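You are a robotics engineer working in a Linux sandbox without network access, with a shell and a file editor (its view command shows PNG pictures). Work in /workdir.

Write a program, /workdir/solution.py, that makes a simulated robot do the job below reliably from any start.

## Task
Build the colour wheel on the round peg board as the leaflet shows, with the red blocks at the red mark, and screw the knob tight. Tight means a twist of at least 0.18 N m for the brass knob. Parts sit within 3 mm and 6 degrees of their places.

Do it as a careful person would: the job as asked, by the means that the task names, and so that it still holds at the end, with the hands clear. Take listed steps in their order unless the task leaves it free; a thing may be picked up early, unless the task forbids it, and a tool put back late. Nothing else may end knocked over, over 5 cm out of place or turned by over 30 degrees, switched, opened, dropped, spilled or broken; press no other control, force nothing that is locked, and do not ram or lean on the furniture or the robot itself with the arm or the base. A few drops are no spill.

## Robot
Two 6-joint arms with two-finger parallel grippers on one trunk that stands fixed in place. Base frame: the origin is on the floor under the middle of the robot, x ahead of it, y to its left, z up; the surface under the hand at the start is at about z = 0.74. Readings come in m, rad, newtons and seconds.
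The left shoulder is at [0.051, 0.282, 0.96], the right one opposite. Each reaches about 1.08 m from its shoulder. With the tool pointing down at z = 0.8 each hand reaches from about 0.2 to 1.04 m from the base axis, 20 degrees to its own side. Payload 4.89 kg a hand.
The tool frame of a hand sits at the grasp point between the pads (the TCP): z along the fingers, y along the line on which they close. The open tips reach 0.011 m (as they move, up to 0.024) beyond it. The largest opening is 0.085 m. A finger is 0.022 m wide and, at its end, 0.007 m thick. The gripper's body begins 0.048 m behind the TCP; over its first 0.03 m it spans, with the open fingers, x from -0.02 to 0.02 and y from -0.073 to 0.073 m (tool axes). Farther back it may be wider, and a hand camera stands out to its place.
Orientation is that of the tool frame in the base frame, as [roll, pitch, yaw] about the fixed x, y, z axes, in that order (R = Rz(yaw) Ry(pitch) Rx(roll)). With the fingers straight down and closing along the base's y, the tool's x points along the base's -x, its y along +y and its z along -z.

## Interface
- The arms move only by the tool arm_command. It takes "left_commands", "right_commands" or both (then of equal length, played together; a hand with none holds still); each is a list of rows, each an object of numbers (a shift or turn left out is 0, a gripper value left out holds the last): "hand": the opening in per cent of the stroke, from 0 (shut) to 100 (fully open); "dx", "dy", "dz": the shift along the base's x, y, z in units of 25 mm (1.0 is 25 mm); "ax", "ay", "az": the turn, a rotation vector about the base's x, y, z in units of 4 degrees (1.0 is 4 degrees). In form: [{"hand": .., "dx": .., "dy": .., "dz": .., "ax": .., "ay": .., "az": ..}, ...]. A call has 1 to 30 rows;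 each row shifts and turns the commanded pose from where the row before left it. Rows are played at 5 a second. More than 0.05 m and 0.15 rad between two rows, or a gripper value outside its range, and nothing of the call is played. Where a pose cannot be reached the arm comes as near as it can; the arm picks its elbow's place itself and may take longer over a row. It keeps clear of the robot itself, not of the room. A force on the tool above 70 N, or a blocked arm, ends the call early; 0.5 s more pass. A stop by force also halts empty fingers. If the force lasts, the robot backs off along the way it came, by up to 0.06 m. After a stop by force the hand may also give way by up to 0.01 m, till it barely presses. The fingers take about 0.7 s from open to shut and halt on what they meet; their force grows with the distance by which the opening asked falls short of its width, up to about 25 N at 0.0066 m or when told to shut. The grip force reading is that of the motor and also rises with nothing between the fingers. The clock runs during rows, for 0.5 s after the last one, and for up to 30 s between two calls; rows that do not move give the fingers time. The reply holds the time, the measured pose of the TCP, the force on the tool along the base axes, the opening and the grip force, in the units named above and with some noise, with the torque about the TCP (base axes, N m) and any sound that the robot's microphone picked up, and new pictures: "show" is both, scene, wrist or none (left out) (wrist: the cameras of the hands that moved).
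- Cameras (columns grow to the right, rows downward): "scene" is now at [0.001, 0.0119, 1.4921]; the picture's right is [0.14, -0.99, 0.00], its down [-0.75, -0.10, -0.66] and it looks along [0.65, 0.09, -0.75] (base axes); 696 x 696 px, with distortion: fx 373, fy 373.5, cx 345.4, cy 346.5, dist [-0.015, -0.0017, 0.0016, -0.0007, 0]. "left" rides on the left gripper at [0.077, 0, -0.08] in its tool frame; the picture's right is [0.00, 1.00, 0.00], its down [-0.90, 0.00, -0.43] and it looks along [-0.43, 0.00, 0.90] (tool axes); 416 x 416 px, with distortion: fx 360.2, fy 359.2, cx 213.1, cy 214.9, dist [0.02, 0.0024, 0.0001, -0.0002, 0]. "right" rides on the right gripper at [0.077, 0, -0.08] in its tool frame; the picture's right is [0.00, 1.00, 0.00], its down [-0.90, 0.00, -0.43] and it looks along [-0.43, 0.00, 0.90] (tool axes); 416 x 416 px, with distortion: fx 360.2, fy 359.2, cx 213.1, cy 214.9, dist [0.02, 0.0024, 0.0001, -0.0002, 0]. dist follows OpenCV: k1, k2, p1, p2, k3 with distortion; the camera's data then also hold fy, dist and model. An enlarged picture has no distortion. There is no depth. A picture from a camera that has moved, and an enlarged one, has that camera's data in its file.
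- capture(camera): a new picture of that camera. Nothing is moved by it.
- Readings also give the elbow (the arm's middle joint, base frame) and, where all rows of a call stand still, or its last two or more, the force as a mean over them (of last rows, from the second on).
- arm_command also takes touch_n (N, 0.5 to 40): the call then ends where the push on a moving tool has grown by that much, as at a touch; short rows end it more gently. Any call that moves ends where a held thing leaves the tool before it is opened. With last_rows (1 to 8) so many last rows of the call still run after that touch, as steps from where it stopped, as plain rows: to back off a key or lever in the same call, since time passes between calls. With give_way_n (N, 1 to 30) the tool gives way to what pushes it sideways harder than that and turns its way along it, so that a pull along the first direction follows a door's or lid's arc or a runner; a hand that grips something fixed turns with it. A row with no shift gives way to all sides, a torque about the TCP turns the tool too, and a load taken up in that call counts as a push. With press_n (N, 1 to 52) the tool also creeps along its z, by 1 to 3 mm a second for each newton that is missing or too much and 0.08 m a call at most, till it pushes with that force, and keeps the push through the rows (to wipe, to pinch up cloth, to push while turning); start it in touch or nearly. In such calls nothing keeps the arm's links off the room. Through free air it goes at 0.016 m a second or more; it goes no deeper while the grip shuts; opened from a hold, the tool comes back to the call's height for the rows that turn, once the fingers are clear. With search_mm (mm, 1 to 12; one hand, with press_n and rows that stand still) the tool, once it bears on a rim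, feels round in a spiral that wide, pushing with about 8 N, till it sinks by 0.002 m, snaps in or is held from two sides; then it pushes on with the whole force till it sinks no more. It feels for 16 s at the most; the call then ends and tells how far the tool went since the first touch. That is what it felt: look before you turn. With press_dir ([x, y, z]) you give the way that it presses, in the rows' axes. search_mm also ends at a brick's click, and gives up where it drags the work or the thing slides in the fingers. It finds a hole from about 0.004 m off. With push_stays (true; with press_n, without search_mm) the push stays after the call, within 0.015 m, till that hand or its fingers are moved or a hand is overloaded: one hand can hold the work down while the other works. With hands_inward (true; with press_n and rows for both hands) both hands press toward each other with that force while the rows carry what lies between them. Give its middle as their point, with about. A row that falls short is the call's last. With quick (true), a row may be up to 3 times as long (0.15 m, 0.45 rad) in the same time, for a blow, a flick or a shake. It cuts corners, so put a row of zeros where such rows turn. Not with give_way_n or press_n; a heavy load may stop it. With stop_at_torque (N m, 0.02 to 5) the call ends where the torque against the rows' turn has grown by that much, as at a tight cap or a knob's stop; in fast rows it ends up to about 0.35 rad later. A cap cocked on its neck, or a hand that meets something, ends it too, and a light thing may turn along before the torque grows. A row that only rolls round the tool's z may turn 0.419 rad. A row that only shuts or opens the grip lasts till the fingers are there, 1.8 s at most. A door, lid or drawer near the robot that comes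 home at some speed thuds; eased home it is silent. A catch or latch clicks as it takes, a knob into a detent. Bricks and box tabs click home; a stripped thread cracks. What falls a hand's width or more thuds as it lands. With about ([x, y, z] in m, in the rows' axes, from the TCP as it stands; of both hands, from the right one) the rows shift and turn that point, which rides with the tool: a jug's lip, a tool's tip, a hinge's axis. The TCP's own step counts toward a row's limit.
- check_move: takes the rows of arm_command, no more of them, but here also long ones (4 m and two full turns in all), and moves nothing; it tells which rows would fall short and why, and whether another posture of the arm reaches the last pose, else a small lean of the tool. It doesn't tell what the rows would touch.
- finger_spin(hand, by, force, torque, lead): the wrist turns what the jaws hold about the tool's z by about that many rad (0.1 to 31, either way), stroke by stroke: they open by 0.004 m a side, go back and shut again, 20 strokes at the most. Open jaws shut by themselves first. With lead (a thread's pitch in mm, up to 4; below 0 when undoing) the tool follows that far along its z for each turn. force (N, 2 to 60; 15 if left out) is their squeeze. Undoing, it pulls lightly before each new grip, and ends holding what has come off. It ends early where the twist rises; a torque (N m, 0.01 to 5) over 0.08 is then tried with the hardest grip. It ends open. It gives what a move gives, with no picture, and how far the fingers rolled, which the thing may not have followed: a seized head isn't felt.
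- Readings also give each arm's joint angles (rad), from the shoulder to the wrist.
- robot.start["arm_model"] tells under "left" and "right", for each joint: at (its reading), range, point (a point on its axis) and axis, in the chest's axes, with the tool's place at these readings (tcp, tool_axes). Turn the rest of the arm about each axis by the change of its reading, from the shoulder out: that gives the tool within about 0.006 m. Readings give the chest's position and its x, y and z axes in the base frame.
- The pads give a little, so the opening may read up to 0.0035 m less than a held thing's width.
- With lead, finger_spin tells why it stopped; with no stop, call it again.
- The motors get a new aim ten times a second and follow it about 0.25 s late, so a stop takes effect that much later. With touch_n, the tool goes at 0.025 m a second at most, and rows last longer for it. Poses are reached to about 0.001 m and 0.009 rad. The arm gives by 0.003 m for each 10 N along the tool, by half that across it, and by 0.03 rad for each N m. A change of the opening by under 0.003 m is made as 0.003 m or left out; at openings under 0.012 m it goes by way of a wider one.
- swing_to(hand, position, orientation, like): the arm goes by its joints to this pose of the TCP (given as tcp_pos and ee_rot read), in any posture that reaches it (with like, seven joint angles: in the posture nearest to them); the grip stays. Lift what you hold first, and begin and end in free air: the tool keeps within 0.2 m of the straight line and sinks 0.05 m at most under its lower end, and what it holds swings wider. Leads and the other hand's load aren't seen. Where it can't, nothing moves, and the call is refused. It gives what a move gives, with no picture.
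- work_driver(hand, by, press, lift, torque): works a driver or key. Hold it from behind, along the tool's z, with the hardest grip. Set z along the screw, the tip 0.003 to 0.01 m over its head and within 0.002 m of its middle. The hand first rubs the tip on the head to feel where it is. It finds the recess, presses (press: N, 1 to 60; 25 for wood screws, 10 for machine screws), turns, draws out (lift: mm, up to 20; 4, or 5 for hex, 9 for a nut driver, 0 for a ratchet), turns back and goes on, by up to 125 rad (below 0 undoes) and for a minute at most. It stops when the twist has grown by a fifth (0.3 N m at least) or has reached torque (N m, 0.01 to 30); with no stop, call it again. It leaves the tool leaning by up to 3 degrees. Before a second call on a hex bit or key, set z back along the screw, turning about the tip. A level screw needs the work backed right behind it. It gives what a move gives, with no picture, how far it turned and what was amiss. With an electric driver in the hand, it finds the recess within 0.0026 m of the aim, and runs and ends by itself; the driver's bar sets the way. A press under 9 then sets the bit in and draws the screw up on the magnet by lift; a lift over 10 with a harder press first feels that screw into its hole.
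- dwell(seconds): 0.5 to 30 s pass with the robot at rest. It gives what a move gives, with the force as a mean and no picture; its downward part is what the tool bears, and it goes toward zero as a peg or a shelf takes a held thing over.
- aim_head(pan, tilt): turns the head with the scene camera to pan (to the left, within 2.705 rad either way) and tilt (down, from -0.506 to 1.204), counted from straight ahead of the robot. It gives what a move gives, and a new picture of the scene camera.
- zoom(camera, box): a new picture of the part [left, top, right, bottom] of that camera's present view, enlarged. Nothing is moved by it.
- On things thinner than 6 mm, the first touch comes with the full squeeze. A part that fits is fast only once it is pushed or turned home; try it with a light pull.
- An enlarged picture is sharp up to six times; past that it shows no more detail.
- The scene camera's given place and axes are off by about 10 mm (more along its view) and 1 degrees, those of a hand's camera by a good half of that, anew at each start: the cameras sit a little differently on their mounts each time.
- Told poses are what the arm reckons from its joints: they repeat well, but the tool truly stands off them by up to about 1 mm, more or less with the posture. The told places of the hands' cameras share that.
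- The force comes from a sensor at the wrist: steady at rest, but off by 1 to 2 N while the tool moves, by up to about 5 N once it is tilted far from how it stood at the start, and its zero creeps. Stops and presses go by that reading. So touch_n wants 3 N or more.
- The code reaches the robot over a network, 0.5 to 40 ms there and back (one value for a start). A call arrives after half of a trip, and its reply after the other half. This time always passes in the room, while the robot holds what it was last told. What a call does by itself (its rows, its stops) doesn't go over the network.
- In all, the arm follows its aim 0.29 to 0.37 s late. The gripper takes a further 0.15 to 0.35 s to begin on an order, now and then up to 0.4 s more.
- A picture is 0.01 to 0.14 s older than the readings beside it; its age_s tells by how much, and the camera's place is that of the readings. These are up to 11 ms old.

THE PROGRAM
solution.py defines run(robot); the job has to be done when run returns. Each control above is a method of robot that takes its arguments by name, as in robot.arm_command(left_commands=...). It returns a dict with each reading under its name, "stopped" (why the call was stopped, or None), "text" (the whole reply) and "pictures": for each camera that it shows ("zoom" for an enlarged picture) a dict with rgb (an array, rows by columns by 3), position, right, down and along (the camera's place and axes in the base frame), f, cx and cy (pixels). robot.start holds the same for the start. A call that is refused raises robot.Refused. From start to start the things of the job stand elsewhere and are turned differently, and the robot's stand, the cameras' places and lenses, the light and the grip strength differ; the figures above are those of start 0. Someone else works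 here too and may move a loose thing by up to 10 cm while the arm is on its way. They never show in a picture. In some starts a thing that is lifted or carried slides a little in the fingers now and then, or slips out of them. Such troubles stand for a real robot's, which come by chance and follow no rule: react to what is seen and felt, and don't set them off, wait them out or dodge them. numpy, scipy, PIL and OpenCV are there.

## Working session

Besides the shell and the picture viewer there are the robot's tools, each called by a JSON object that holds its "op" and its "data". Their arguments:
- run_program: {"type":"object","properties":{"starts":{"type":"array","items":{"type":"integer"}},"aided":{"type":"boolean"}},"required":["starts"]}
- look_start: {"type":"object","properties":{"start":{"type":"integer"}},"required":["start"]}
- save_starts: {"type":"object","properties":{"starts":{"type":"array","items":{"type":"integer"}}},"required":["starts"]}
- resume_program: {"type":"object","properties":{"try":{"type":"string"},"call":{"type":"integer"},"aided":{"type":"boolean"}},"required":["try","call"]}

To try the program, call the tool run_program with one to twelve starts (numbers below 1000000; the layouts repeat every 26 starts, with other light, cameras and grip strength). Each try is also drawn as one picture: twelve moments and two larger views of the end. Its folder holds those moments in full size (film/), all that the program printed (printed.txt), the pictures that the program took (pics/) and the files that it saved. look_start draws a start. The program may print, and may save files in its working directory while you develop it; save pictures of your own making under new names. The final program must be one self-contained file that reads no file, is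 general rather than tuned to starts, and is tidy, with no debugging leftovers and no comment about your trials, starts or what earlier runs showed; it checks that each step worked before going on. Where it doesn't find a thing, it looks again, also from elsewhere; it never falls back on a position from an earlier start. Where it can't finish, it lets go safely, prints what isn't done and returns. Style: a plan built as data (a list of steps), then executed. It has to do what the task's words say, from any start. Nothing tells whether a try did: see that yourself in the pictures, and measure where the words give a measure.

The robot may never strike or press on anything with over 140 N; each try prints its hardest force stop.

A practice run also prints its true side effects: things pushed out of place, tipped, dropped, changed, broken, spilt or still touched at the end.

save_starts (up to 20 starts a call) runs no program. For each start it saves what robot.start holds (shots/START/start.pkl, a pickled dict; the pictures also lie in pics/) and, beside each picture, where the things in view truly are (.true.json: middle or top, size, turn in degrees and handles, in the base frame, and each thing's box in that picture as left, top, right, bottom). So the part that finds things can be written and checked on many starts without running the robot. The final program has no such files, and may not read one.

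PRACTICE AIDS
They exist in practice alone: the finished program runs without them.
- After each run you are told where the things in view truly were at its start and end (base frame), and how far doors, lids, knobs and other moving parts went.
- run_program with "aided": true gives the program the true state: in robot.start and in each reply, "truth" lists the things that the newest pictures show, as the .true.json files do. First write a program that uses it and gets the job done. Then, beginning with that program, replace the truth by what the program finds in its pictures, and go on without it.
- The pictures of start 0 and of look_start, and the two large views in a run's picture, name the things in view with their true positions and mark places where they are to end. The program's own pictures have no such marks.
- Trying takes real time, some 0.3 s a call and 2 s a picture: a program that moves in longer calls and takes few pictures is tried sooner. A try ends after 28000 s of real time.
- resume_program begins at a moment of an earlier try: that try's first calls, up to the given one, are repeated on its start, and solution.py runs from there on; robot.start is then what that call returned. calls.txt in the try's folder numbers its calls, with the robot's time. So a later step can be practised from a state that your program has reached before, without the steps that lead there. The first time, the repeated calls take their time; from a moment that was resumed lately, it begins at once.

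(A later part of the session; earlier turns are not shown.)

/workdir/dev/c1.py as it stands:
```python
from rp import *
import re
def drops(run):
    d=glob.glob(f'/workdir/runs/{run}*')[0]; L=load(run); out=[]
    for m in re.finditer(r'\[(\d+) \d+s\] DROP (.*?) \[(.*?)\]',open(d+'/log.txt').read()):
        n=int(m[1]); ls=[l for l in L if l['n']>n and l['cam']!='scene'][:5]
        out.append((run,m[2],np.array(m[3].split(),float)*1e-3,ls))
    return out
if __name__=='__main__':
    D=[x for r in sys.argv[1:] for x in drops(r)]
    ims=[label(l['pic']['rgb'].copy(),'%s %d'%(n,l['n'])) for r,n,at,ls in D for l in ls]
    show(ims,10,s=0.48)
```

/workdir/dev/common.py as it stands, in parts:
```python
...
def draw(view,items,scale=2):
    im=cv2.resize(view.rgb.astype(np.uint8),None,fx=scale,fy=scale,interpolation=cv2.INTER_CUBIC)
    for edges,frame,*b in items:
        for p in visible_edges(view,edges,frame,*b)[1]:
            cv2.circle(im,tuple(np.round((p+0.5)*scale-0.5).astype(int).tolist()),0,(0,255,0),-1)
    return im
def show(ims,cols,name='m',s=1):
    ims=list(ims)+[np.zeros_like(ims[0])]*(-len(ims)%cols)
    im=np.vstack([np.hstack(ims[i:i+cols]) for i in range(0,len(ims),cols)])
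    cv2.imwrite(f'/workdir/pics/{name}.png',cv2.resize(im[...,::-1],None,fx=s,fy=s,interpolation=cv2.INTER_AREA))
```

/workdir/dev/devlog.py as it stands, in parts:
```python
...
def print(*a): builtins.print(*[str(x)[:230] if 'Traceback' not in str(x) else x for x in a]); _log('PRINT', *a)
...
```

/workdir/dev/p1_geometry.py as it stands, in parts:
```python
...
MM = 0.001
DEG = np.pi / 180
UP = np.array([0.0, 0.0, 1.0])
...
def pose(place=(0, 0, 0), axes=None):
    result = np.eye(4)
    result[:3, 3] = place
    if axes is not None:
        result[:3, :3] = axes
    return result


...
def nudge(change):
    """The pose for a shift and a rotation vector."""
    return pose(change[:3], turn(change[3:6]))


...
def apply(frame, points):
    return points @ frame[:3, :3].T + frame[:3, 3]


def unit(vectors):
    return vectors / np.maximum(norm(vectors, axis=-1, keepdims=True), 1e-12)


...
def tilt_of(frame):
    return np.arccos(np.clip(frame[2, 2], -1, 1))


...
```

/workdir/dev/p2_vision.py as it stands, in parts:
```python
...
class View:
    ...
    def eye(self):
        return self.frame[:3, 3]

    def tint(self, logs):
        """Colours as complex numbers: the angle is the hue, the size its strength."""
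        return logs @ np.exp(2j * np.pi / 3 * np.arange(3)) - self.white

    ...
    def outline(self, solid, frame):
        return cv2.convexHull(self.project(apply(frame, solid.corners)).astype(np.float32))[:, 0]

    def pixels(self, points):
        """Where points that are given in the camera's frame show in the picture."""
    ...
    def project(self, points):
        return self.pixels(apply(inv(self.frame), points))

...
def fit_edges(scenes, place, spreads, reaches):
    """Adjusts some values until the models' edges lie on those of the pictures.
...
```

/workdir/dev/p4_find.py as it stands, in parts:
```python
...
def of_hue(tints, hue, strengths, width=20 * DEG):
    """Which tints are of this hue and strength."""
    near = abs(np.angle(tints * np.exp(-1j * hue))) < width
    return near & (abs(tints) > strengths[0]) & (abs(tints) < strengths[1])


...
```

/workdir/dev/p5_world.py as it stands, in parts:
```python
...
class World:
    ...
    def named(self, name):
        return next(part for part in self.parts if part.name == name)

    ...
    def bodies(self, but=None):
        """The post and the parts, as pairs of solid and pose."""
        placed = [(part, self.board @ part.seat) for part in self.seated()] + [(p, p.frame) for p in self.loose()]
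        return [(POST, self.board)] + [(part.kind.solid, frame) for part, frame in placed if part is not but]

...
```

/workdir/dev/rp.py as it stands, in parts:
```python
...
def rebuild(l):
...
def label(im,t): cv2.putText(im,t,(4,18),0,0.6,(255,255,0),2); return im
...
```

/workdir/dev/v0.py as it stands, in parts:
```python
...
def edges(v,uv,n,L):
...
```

View /workdir/pics/m.png

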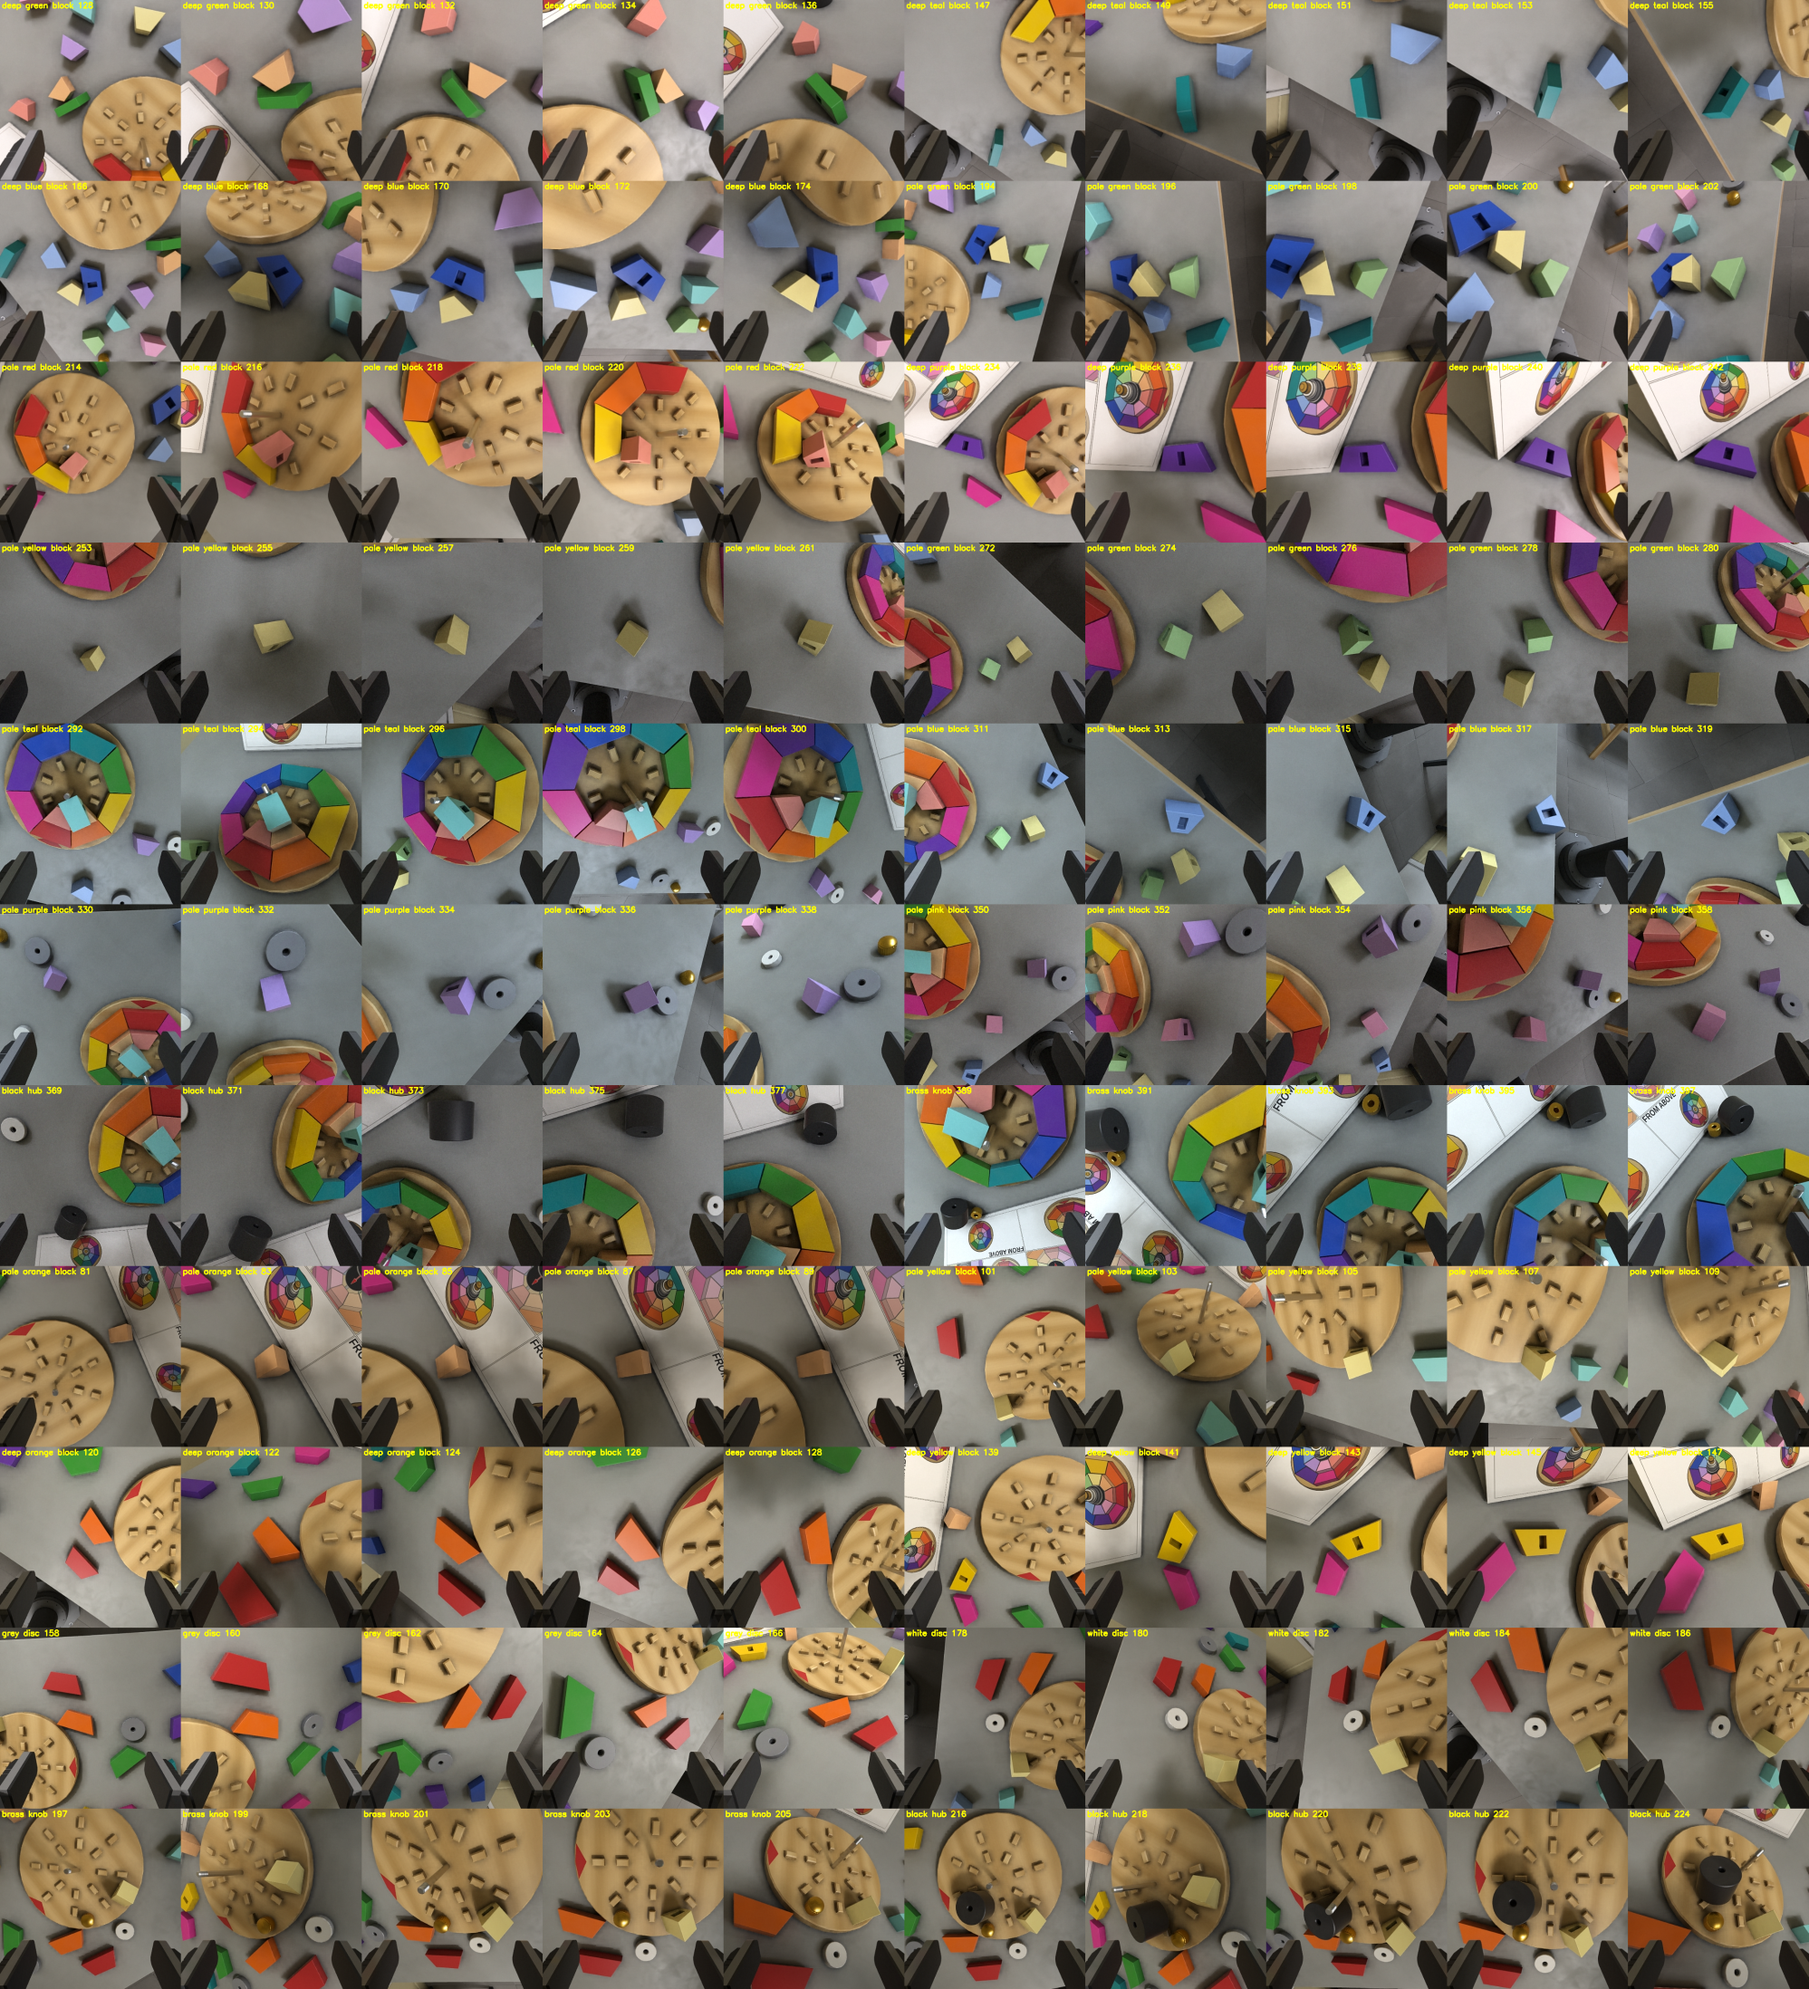

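```bash
cd /workdir/dev; python3 - <<'E'
from c1 import *
D=[x for r in ('014_start5','014_start6','014_start7') for x in drops(r)]
def likeness(view, part):
    kind=part.kind; tints=view.tint(view.logs); light=view.logs.mean(2)
    if kind.shades is None: like=of_hue(tints,part.hue,(kind.strengths[0],1.3*kind.strengths[1]),16*DEG)
    else:
        grey=abs(tints)<0.25; shade=np.exp(light-np.median(light[grey&(light>np.median(light[grey])-0.3)]))
        like=grey&(shade>kind.shades[0])&(shade<kind.shades[1])
    return like
ims=[]
for r,n,at,ls in D:
    if not any(k in n for k in ('orange','yellow','red','disc','hub','knob')): continue
    for l in ls[0:5:2]:
        w,v,_=rebuild(l); m=likeness(v,w.named(n)); im=v.rgb.astype(np.uint8).copy(); im[m]=(im[m]*0.5+np.array((0,127,0))).astype(np.uint8); ims.append(label(im,n))
show(ims,9,s=0.5)
E
```

```text
(no output)
```

View /workdir/pics/m.png

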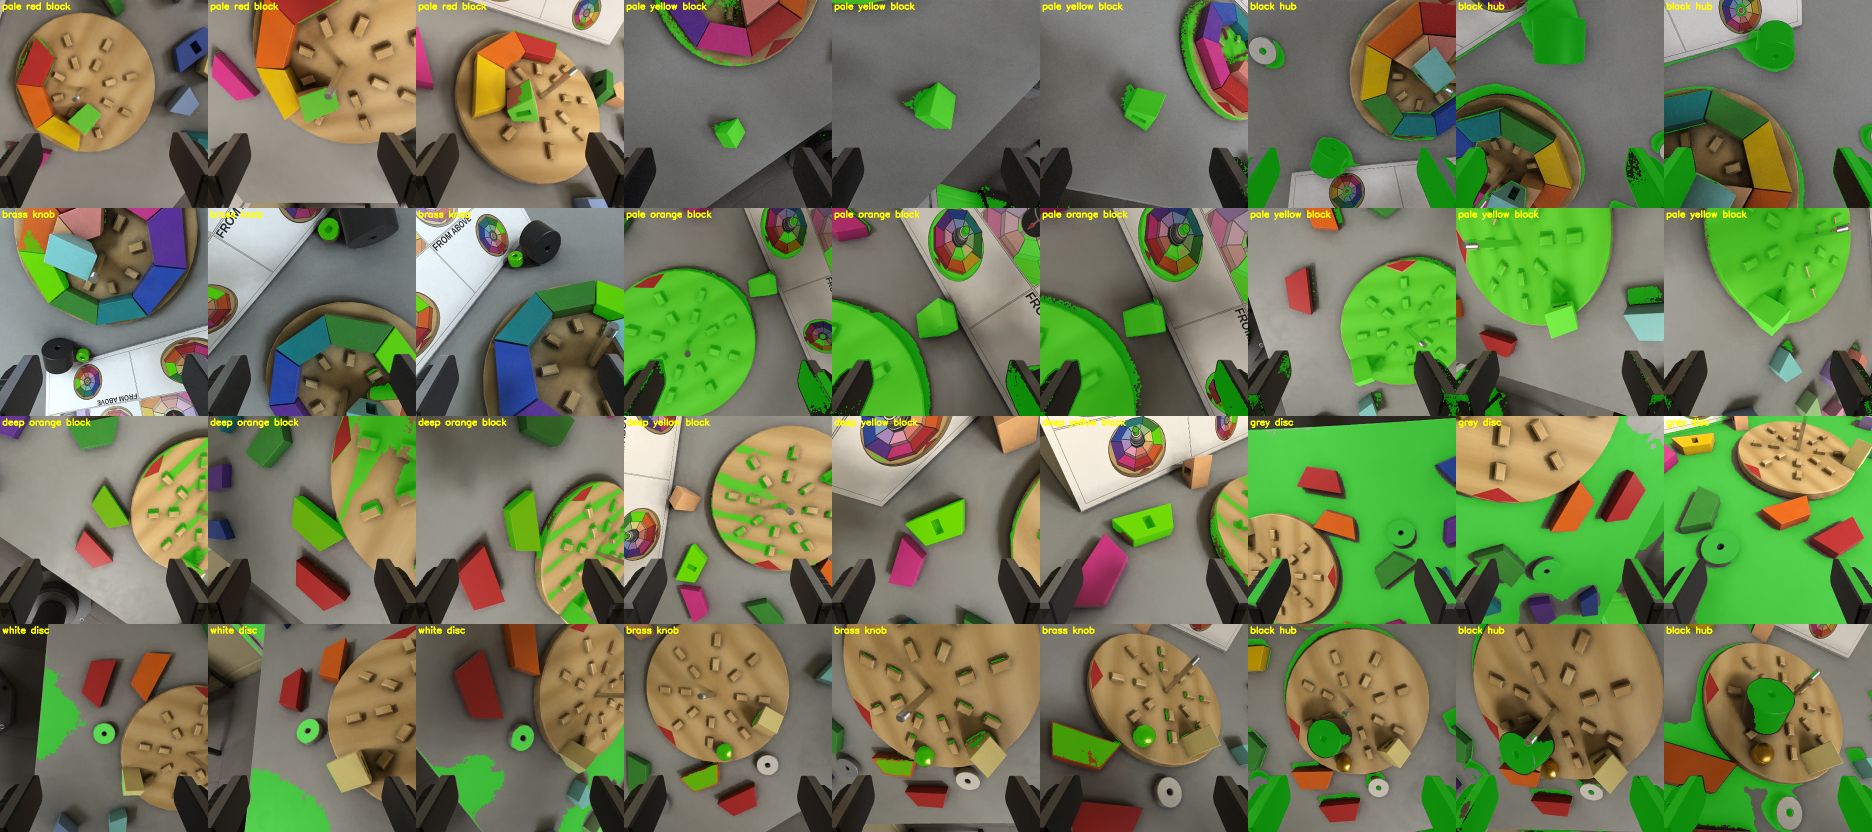

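```bash
cd /workdir/dev; cat > n1.py <<'E'
HOLES = lambda kind: ([(0.0, -1)] + [(kind.height, 1)] * (kind.shades is not None))

def likeness(view, part):
    """Which pixels have the part's colour."""
    kind, tints = part.kind, view.tint(view.logs)
    if kind.shades is None:
        return of_hue(tints, part.hue, (0.9 * kind.strengths[0], 1.4 * kind.strengths[1]), 16 * DEG)
    light, grey = view.logs.mean(2), abs(tints) < kind.strengths[1]
    shade = np.exp(light - np.percentile(light[grey], 65))
    return grey & (shade > kind.shades[0]) & (shade < kind.shades[1])

def hollows(view):
    light = view.logs.mean(2)
    return cv2.GaussianBlur(cv2.morphologyEx(light, cv2.MORPH_BLACKHAT, np.ones((31, 31))), (0, 0), 2.0)

def open_pixels(view):
    mask = np.zeros(view.rgb.shape[:2], np.uint8); mask[1:-1, 1:-1] = 1
    for solid, frame in view.screens:
        cv2.fillConvexPoly(mask, view.outline(solid, frame).round().astype(np.int32), 0)
    return cv2.erode(mask, np.ones((5, 5))) > 0

class Clues:
    def __init__(self, view, part):
        self.view, self.kind = view, part.kind
        self.open = open_pixels(view).ravel()
        self.like = cv2.GaussianBlur(likeness(view, part).astype(np.float32), (0, 0), 1.2).ravel()
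        self.colour = cv2.GaussianBlur(view.contrast, (0, 0), 1.0).reshape(-1, 3)
        self.hollow = np.minimum(hollows(view) / 0.4, 1).ravel()

    def index(self, pixels):
        size = len(self.view.rgb)
        return np.clip(pixels + 0.5, 0, size - 1).astype(int) @ (1, size)

    def scores(self, frames, spread):
        view, solid = self.view, self.kind.solid
        points, _, *normals = solid.edges[::3].transpose(1, 0, 2)
        local = inv(view.frame) @ frames
        eyes = inv(local)[:, :3, 3]
        one, other = (eyes @ normal.T > (normal * points).sum(1) for normal in normals)
        which, rows = np.nonzero(one != other)
        rim = view.pixels((local[:, :3, :3] @ points.T + local[:, :3, 3:])[which, :, rows])
        step = spread * (rim - view.pixels(local[:, :3] @ (*solid.middle, 1))[which])
        inner, outer = self.index(rim - step), self.index(rim + step)
        change = norm(self.colour[inner] - self.colour[outer], axis=1)
        each = self.like[inner] * (1 - 0.3 * self.like[outer]) * change / (change + 8)
        each = np.where(self.open[inner] & self.open[outer], each, 0.25)
        scores = np.bincount(which, each, len(frames)) / np.maximum(np.bincount(which, minlength=len(frames)), 1)
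        for height, way in HOLES(self.kind):
            spot = self.index(view.pixels(local[:, :3] @ (0, 0, height, 1)))
            facing = way * unit(eyes - height * UP)[:, 2] > 0.25
            scores += 0.2 * facing * self.open[spot] * (self.hollow[spot] - 0.5)
        return scores

def rests(kind):
    solid = kind.solid
    downs = [plane[:3] for plane in solid.planes] if not kind.is_round else [-UP, UP, np.array([1.0, 0, 0])]
    return np.array([Rotation.align_vectors([-UP], [down])[0].as_matrix() for down in downs])

def placed(solid, middles, axes, level):
    frames = np.tile(np.eye(4), (len(axes), 1, 1))
    frames[:, :3, :3] = axes
    frames[:, :3, 3] = middles - axes @ solid.middle
    frames[:, 2, 3] = np.maximum(frames[:, 2, 3], level - (axes[:, 2] @ solid.corners.T).min(1))
    return frames

def search_pose(views, part, middles, level, rng, count=40000):
    solid = part.kind.solid
    clues = [Clues(view, part) for view in views]
    weights = np.prod([np.where(c.open[i], c.like[i], 0.5 * (len(views) > 1)) + 0.02 * (len(views) > 1) for c in clues for i in [c.index(c.view.project(middles))]], 0)
    if weights.sum() < 1: return []
    middles = rng.choice(middles, count, p=weights / weights.sum())
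    tips = rng.normal(size=(count, 3)) * (1, 1, 0) * rng.choice([0, 0.5], (count, 1))
    spins = rng.uniform(-np.pi, np.pi, (count, 1)) * UP
    axes = (Rotation.from_rotvec(spins) * Rotation.from_rotvec(tips)).as_matrix() @ rng.choice(rests(part.kind), count)
    frames = placed(solid, middles, axes, level)
    for keep, brood, spread in ((count, 1, .3), (600, 8, .25), (300, 12, .2), (150, 20, .16), (80, 30, .13), (40, 40, .1), (40, 40, 0.08)):
        frames = np.repeat(frames[:keep], brood, 0)
        moves = rng.normal(size=(len(frames), 6)) * spread * (np.arange(len(frames)) % brood > 0)[:, None]
        frames = placed(solid, frames[:, :3] @ (*solid.middle, 1) + 0.011 * moves[:, :3], Rotation.from_rotvec(0.7 * moves[:, 3:]).as_matrix() @ frames[:, :3, :3], level)
        scores = np.mean([c.scores(frames, spread) for c in clues], 0)
        best = scores.reshape(-1, brood).argmax(1) + np.arange(0, len(frames), brood)
        best = best[np.argsort(-scores[best])]
        frames, scores = frames[best], scores[best]
    return list(zip(scores, frames))

def fit_views(views, edges, guess, middle, bodies, reaches=(6, 4, 2.5, 1.5)):
    cameras = [v.frame for v in views]; pivot = pose(apply(guess, middle))
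    mv = lambda v: pivot @ nudge(v) @ inv(pivot) @ guess
    fit = fit_edges([(v, edges, bodies) for v in views], lambda v: [(c @ pose((*v[6 + 2 * i:8 + 2 * i], 0)), mv(v)) for i, c in enumerate(cameras)], [4 * MM] * 3 + [10 * DEG] * 3 + [0.4 * MM] * 2 * len(views), reaches)
    fit.frame = mv(fit.values)
    return fit
E
cat > c2.py <<'E'
from c1 import *
exec(open('n1.py').read())
D=[x for r in ('014_start5','014_start6','014_start7') for x in drops(r)]
ims=[]; rng=np.random.default_rng(0)
sel=[int(a) for a in sys.argv[1:]] or range(len(D))
for k in sel:
    r,n,at,ls=D[k]; w=rebuild(ls[0])[0]; vs=[rebuild(l)[1] for l in ls]; p=w.named(n); s=p.kind.solid; t=time.time()
    cloud=at*(1,1,0)+rng.uniform((-.2,-.2,w.level+.005),(.2,.2,w.level+.07),(400000,3))
    m=search_pose(vs[:1],p,cloud,w.level,rng); t1=time.time()-t
    c=apply(m[0][1],s.middle)
    mm=search_pose(vs,p,c+rng.uniform(-1,1,(60000,3))*(.03,.03,.04),w.level,rng,12000)
    fits=[fit_views(vs,s.edges,f,s.middle,w.bodies(p)) for _,f in mm[:6]]
    f=fits[0]; c2=apply(f.frame,s.middle)
    print(k,n,'mono %.2f multi %.2f'%(m[0][0],mm[0][0]),'off %.0f'%(1e3*norm((c-c2)[:2])),c2*1e3,'tilt %.0f'%(tilt_of(f.frame)/DEG),'sup',' '.join('%.2f/%.0f'%(x.support,tilt_of(x.frame)/DEG) for x in fits),'%.1f+%.1fs'%(t1,time.time()-t-t1))
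    for v,fr in ((vs[0],m[0][1]),(vs[1],f.frame),(vs[3],f.frame)):
        im=draw(v,[(s.edges,fr)],2); q=(v.project(apply(fr,s.middle))*2).astype(int).clip(110,720); ims.append(label(im[q[1]-110:q[1]+110,q[0]-110:q[0]+110].copy(),str(k)))
show(ims,9,s=0.9)
E
python3 c2.py
```

```text
0 deep green block mono 0.60 multi 0.52 off 5 [ 907.18 -102.21  757.86] tilt 90 sup 0.93/90 0.94/90 0.94/90 0.95/90 0.95/90 0.95/90 0.8+1.7s
1 deep teal block mono 0.51 multi 0.47 off 46 [626.88  19.21 758.04] tilt 90 sup 0.90/90 0.91/90 0.90/90 0.91/90 0.91/90 0.92/90 0.8+1.8s
2 deep blue block mono 0.90 multi 0.79 off 1 [739.06 -99.64 748.73] tilt 179 sup 0.95/179 0.94/179 0.93/179 0.93/179 0.92/180 0.91/180 0.8+1.9s
3 pale green block mono 0.61 multi 0.55 off 2 [635.68 -94.18 755.12] tilt 0 sup 0.98/0 0.98/0 0.98/0 0.98/0 0.98/0 0.98/0 0.7+1.7s
4 pale red block mono 0.68 multi 0.58 off 5 [836.16  92.02 781.69] tilt 103 sup 0.97/103 0.97/103 0.97/103 0.97/103 0.97/103 0.97/103 0.8+1.6s
5 deep purple block mono 0.83 multi 0.74 off 1 [993.5  173.74 748.76] tilt 180 sup 0.94/180 0.94/180 0.94/180 0.94/180 0.94/180 0.94/180 0.9+1.8s
6 pale yellow block mono 0.75 multi 0.74 off 4 [681.88 167.55 757.81] tilt 90 sup 0.92/90 0.93/90 0.93/90 0.94/90 0.94/90 0.95/90 0.7+1.4s
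7 pale green block mono 0.67 multi 0.53 off 0 [749.26 143.17 756.93] tilt 90 sup 0.99/90 0.99/90 0.99/90 0.99/90 0.99/90 0.99/90 0.6+1.2s
8 pale teal block mono 0.81 multi 0.62 off 3 [833.33 -10.63 807.05] tilt 90 sup 0.96/90 0.96/90 0.96/90 0.96/90 0.96/90 0.96/90 0.5+1.4s
9 pale blue block mono 0.83 multi 0.83 off 0 [608.46  90.51 755.11] tilt 180 sup 0.97/180 0.97/180 0.97/180 0.97/179 0.97/179 0.97/179 0.7+1.6s
10 pale purple block mono 0.66 multi 0.68 off 0 [ 698.83 -154.03  757.06] tilt 90 sup 0.94/90 0.94/90 0.95/90 0.95/90 0.95/90 0.95/90 0.8+1.6s
11 pale pink block mono 0.68 multi 0.56 off 2 [664.3  -20.25 757.63] tilt 90 sup 0.98/90 0.98/90 0.98/90 0.98/90 0.98/90 0.98/90 0.8+1.6s
12 black hub mono 0.87 multi 0.78 off 6 [1007.41 -149.47  768.81] tilt 90 sup 0.79/90 0.78/90 0.79/90 0.80/90 0.79/90 0.80/90 1.6+2.7s
13 brass knob mono 0.71 multi 0.68 off 1 [1033.89 -112.18  749.89] tilt 175 sup 0.84/175 0.88/177 0.90/178 0.92/177 0.89/179 0.92/177 1.1+1.9s
14 pale orange block mono 0.71 multi 0.72 off 9 [1021.64  133.52  756.06] tilt 90 sup 0.98/90 0.98/90 0.98/90 0.98/90 0.98/90 0.98/90 0.7+1.5s
15 pale yellow block mono 0.65 multi 0.62 off 22 [756.88  49.33 776.56] tilt 91 sup 0.88/91 0.90/91 0.90/91 0.91/91 0.91/91 0.91/91 0.6+1.4s
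16 deep orange block mono 0.82 multi 0.76 off 2 [747.4  236.1  748.54] tilt 1 sup 0.88/1 0.89/1 0.91/1 0.92/1 0.92/1 0.93/1 0.7+1.8s
17 deep yellow block mono 0.93 multi 0.92 off 7 [990.86 262.69 748.42] tilt 179 sup 0.79/179 0.79/179 0.82/179 0.81/179 0.82/179 0.83/179 0.9+1.9s
18 grey disc mono 0.64 multi 0.48 off 5 [761.61 350.56 749.39] tilt 165 sup 0.52/165 0.43/166 0.67/174 0.46/14 0.45/14 0.46/166 0.7+1.4s
19 white disc mono 0.79 multi 0.62 off 0 [696.09 124.33 745.57] tilt 1 sup 0.93/1 0.93/1 0.94/1 0.94/1 0.93/1 0.94/1 0.7+1.4s
20 brass knob mono 0.77 multi 0.76 off 4 [764.99 162.84 764.03] tilt 177 sup 0.91/177 0.91/177 0.94/178 0.94/179 0.95/179 0.95/179 1.3+2.0s
21 black hub mono 0.80 multi 0.62 off 15 [820.25 161.18 787.26] tilt 15 sup 0.80/15 0.81/165 0.79/14 0.80/166 0.80/166 0.81/166 1.3+2.2s
```

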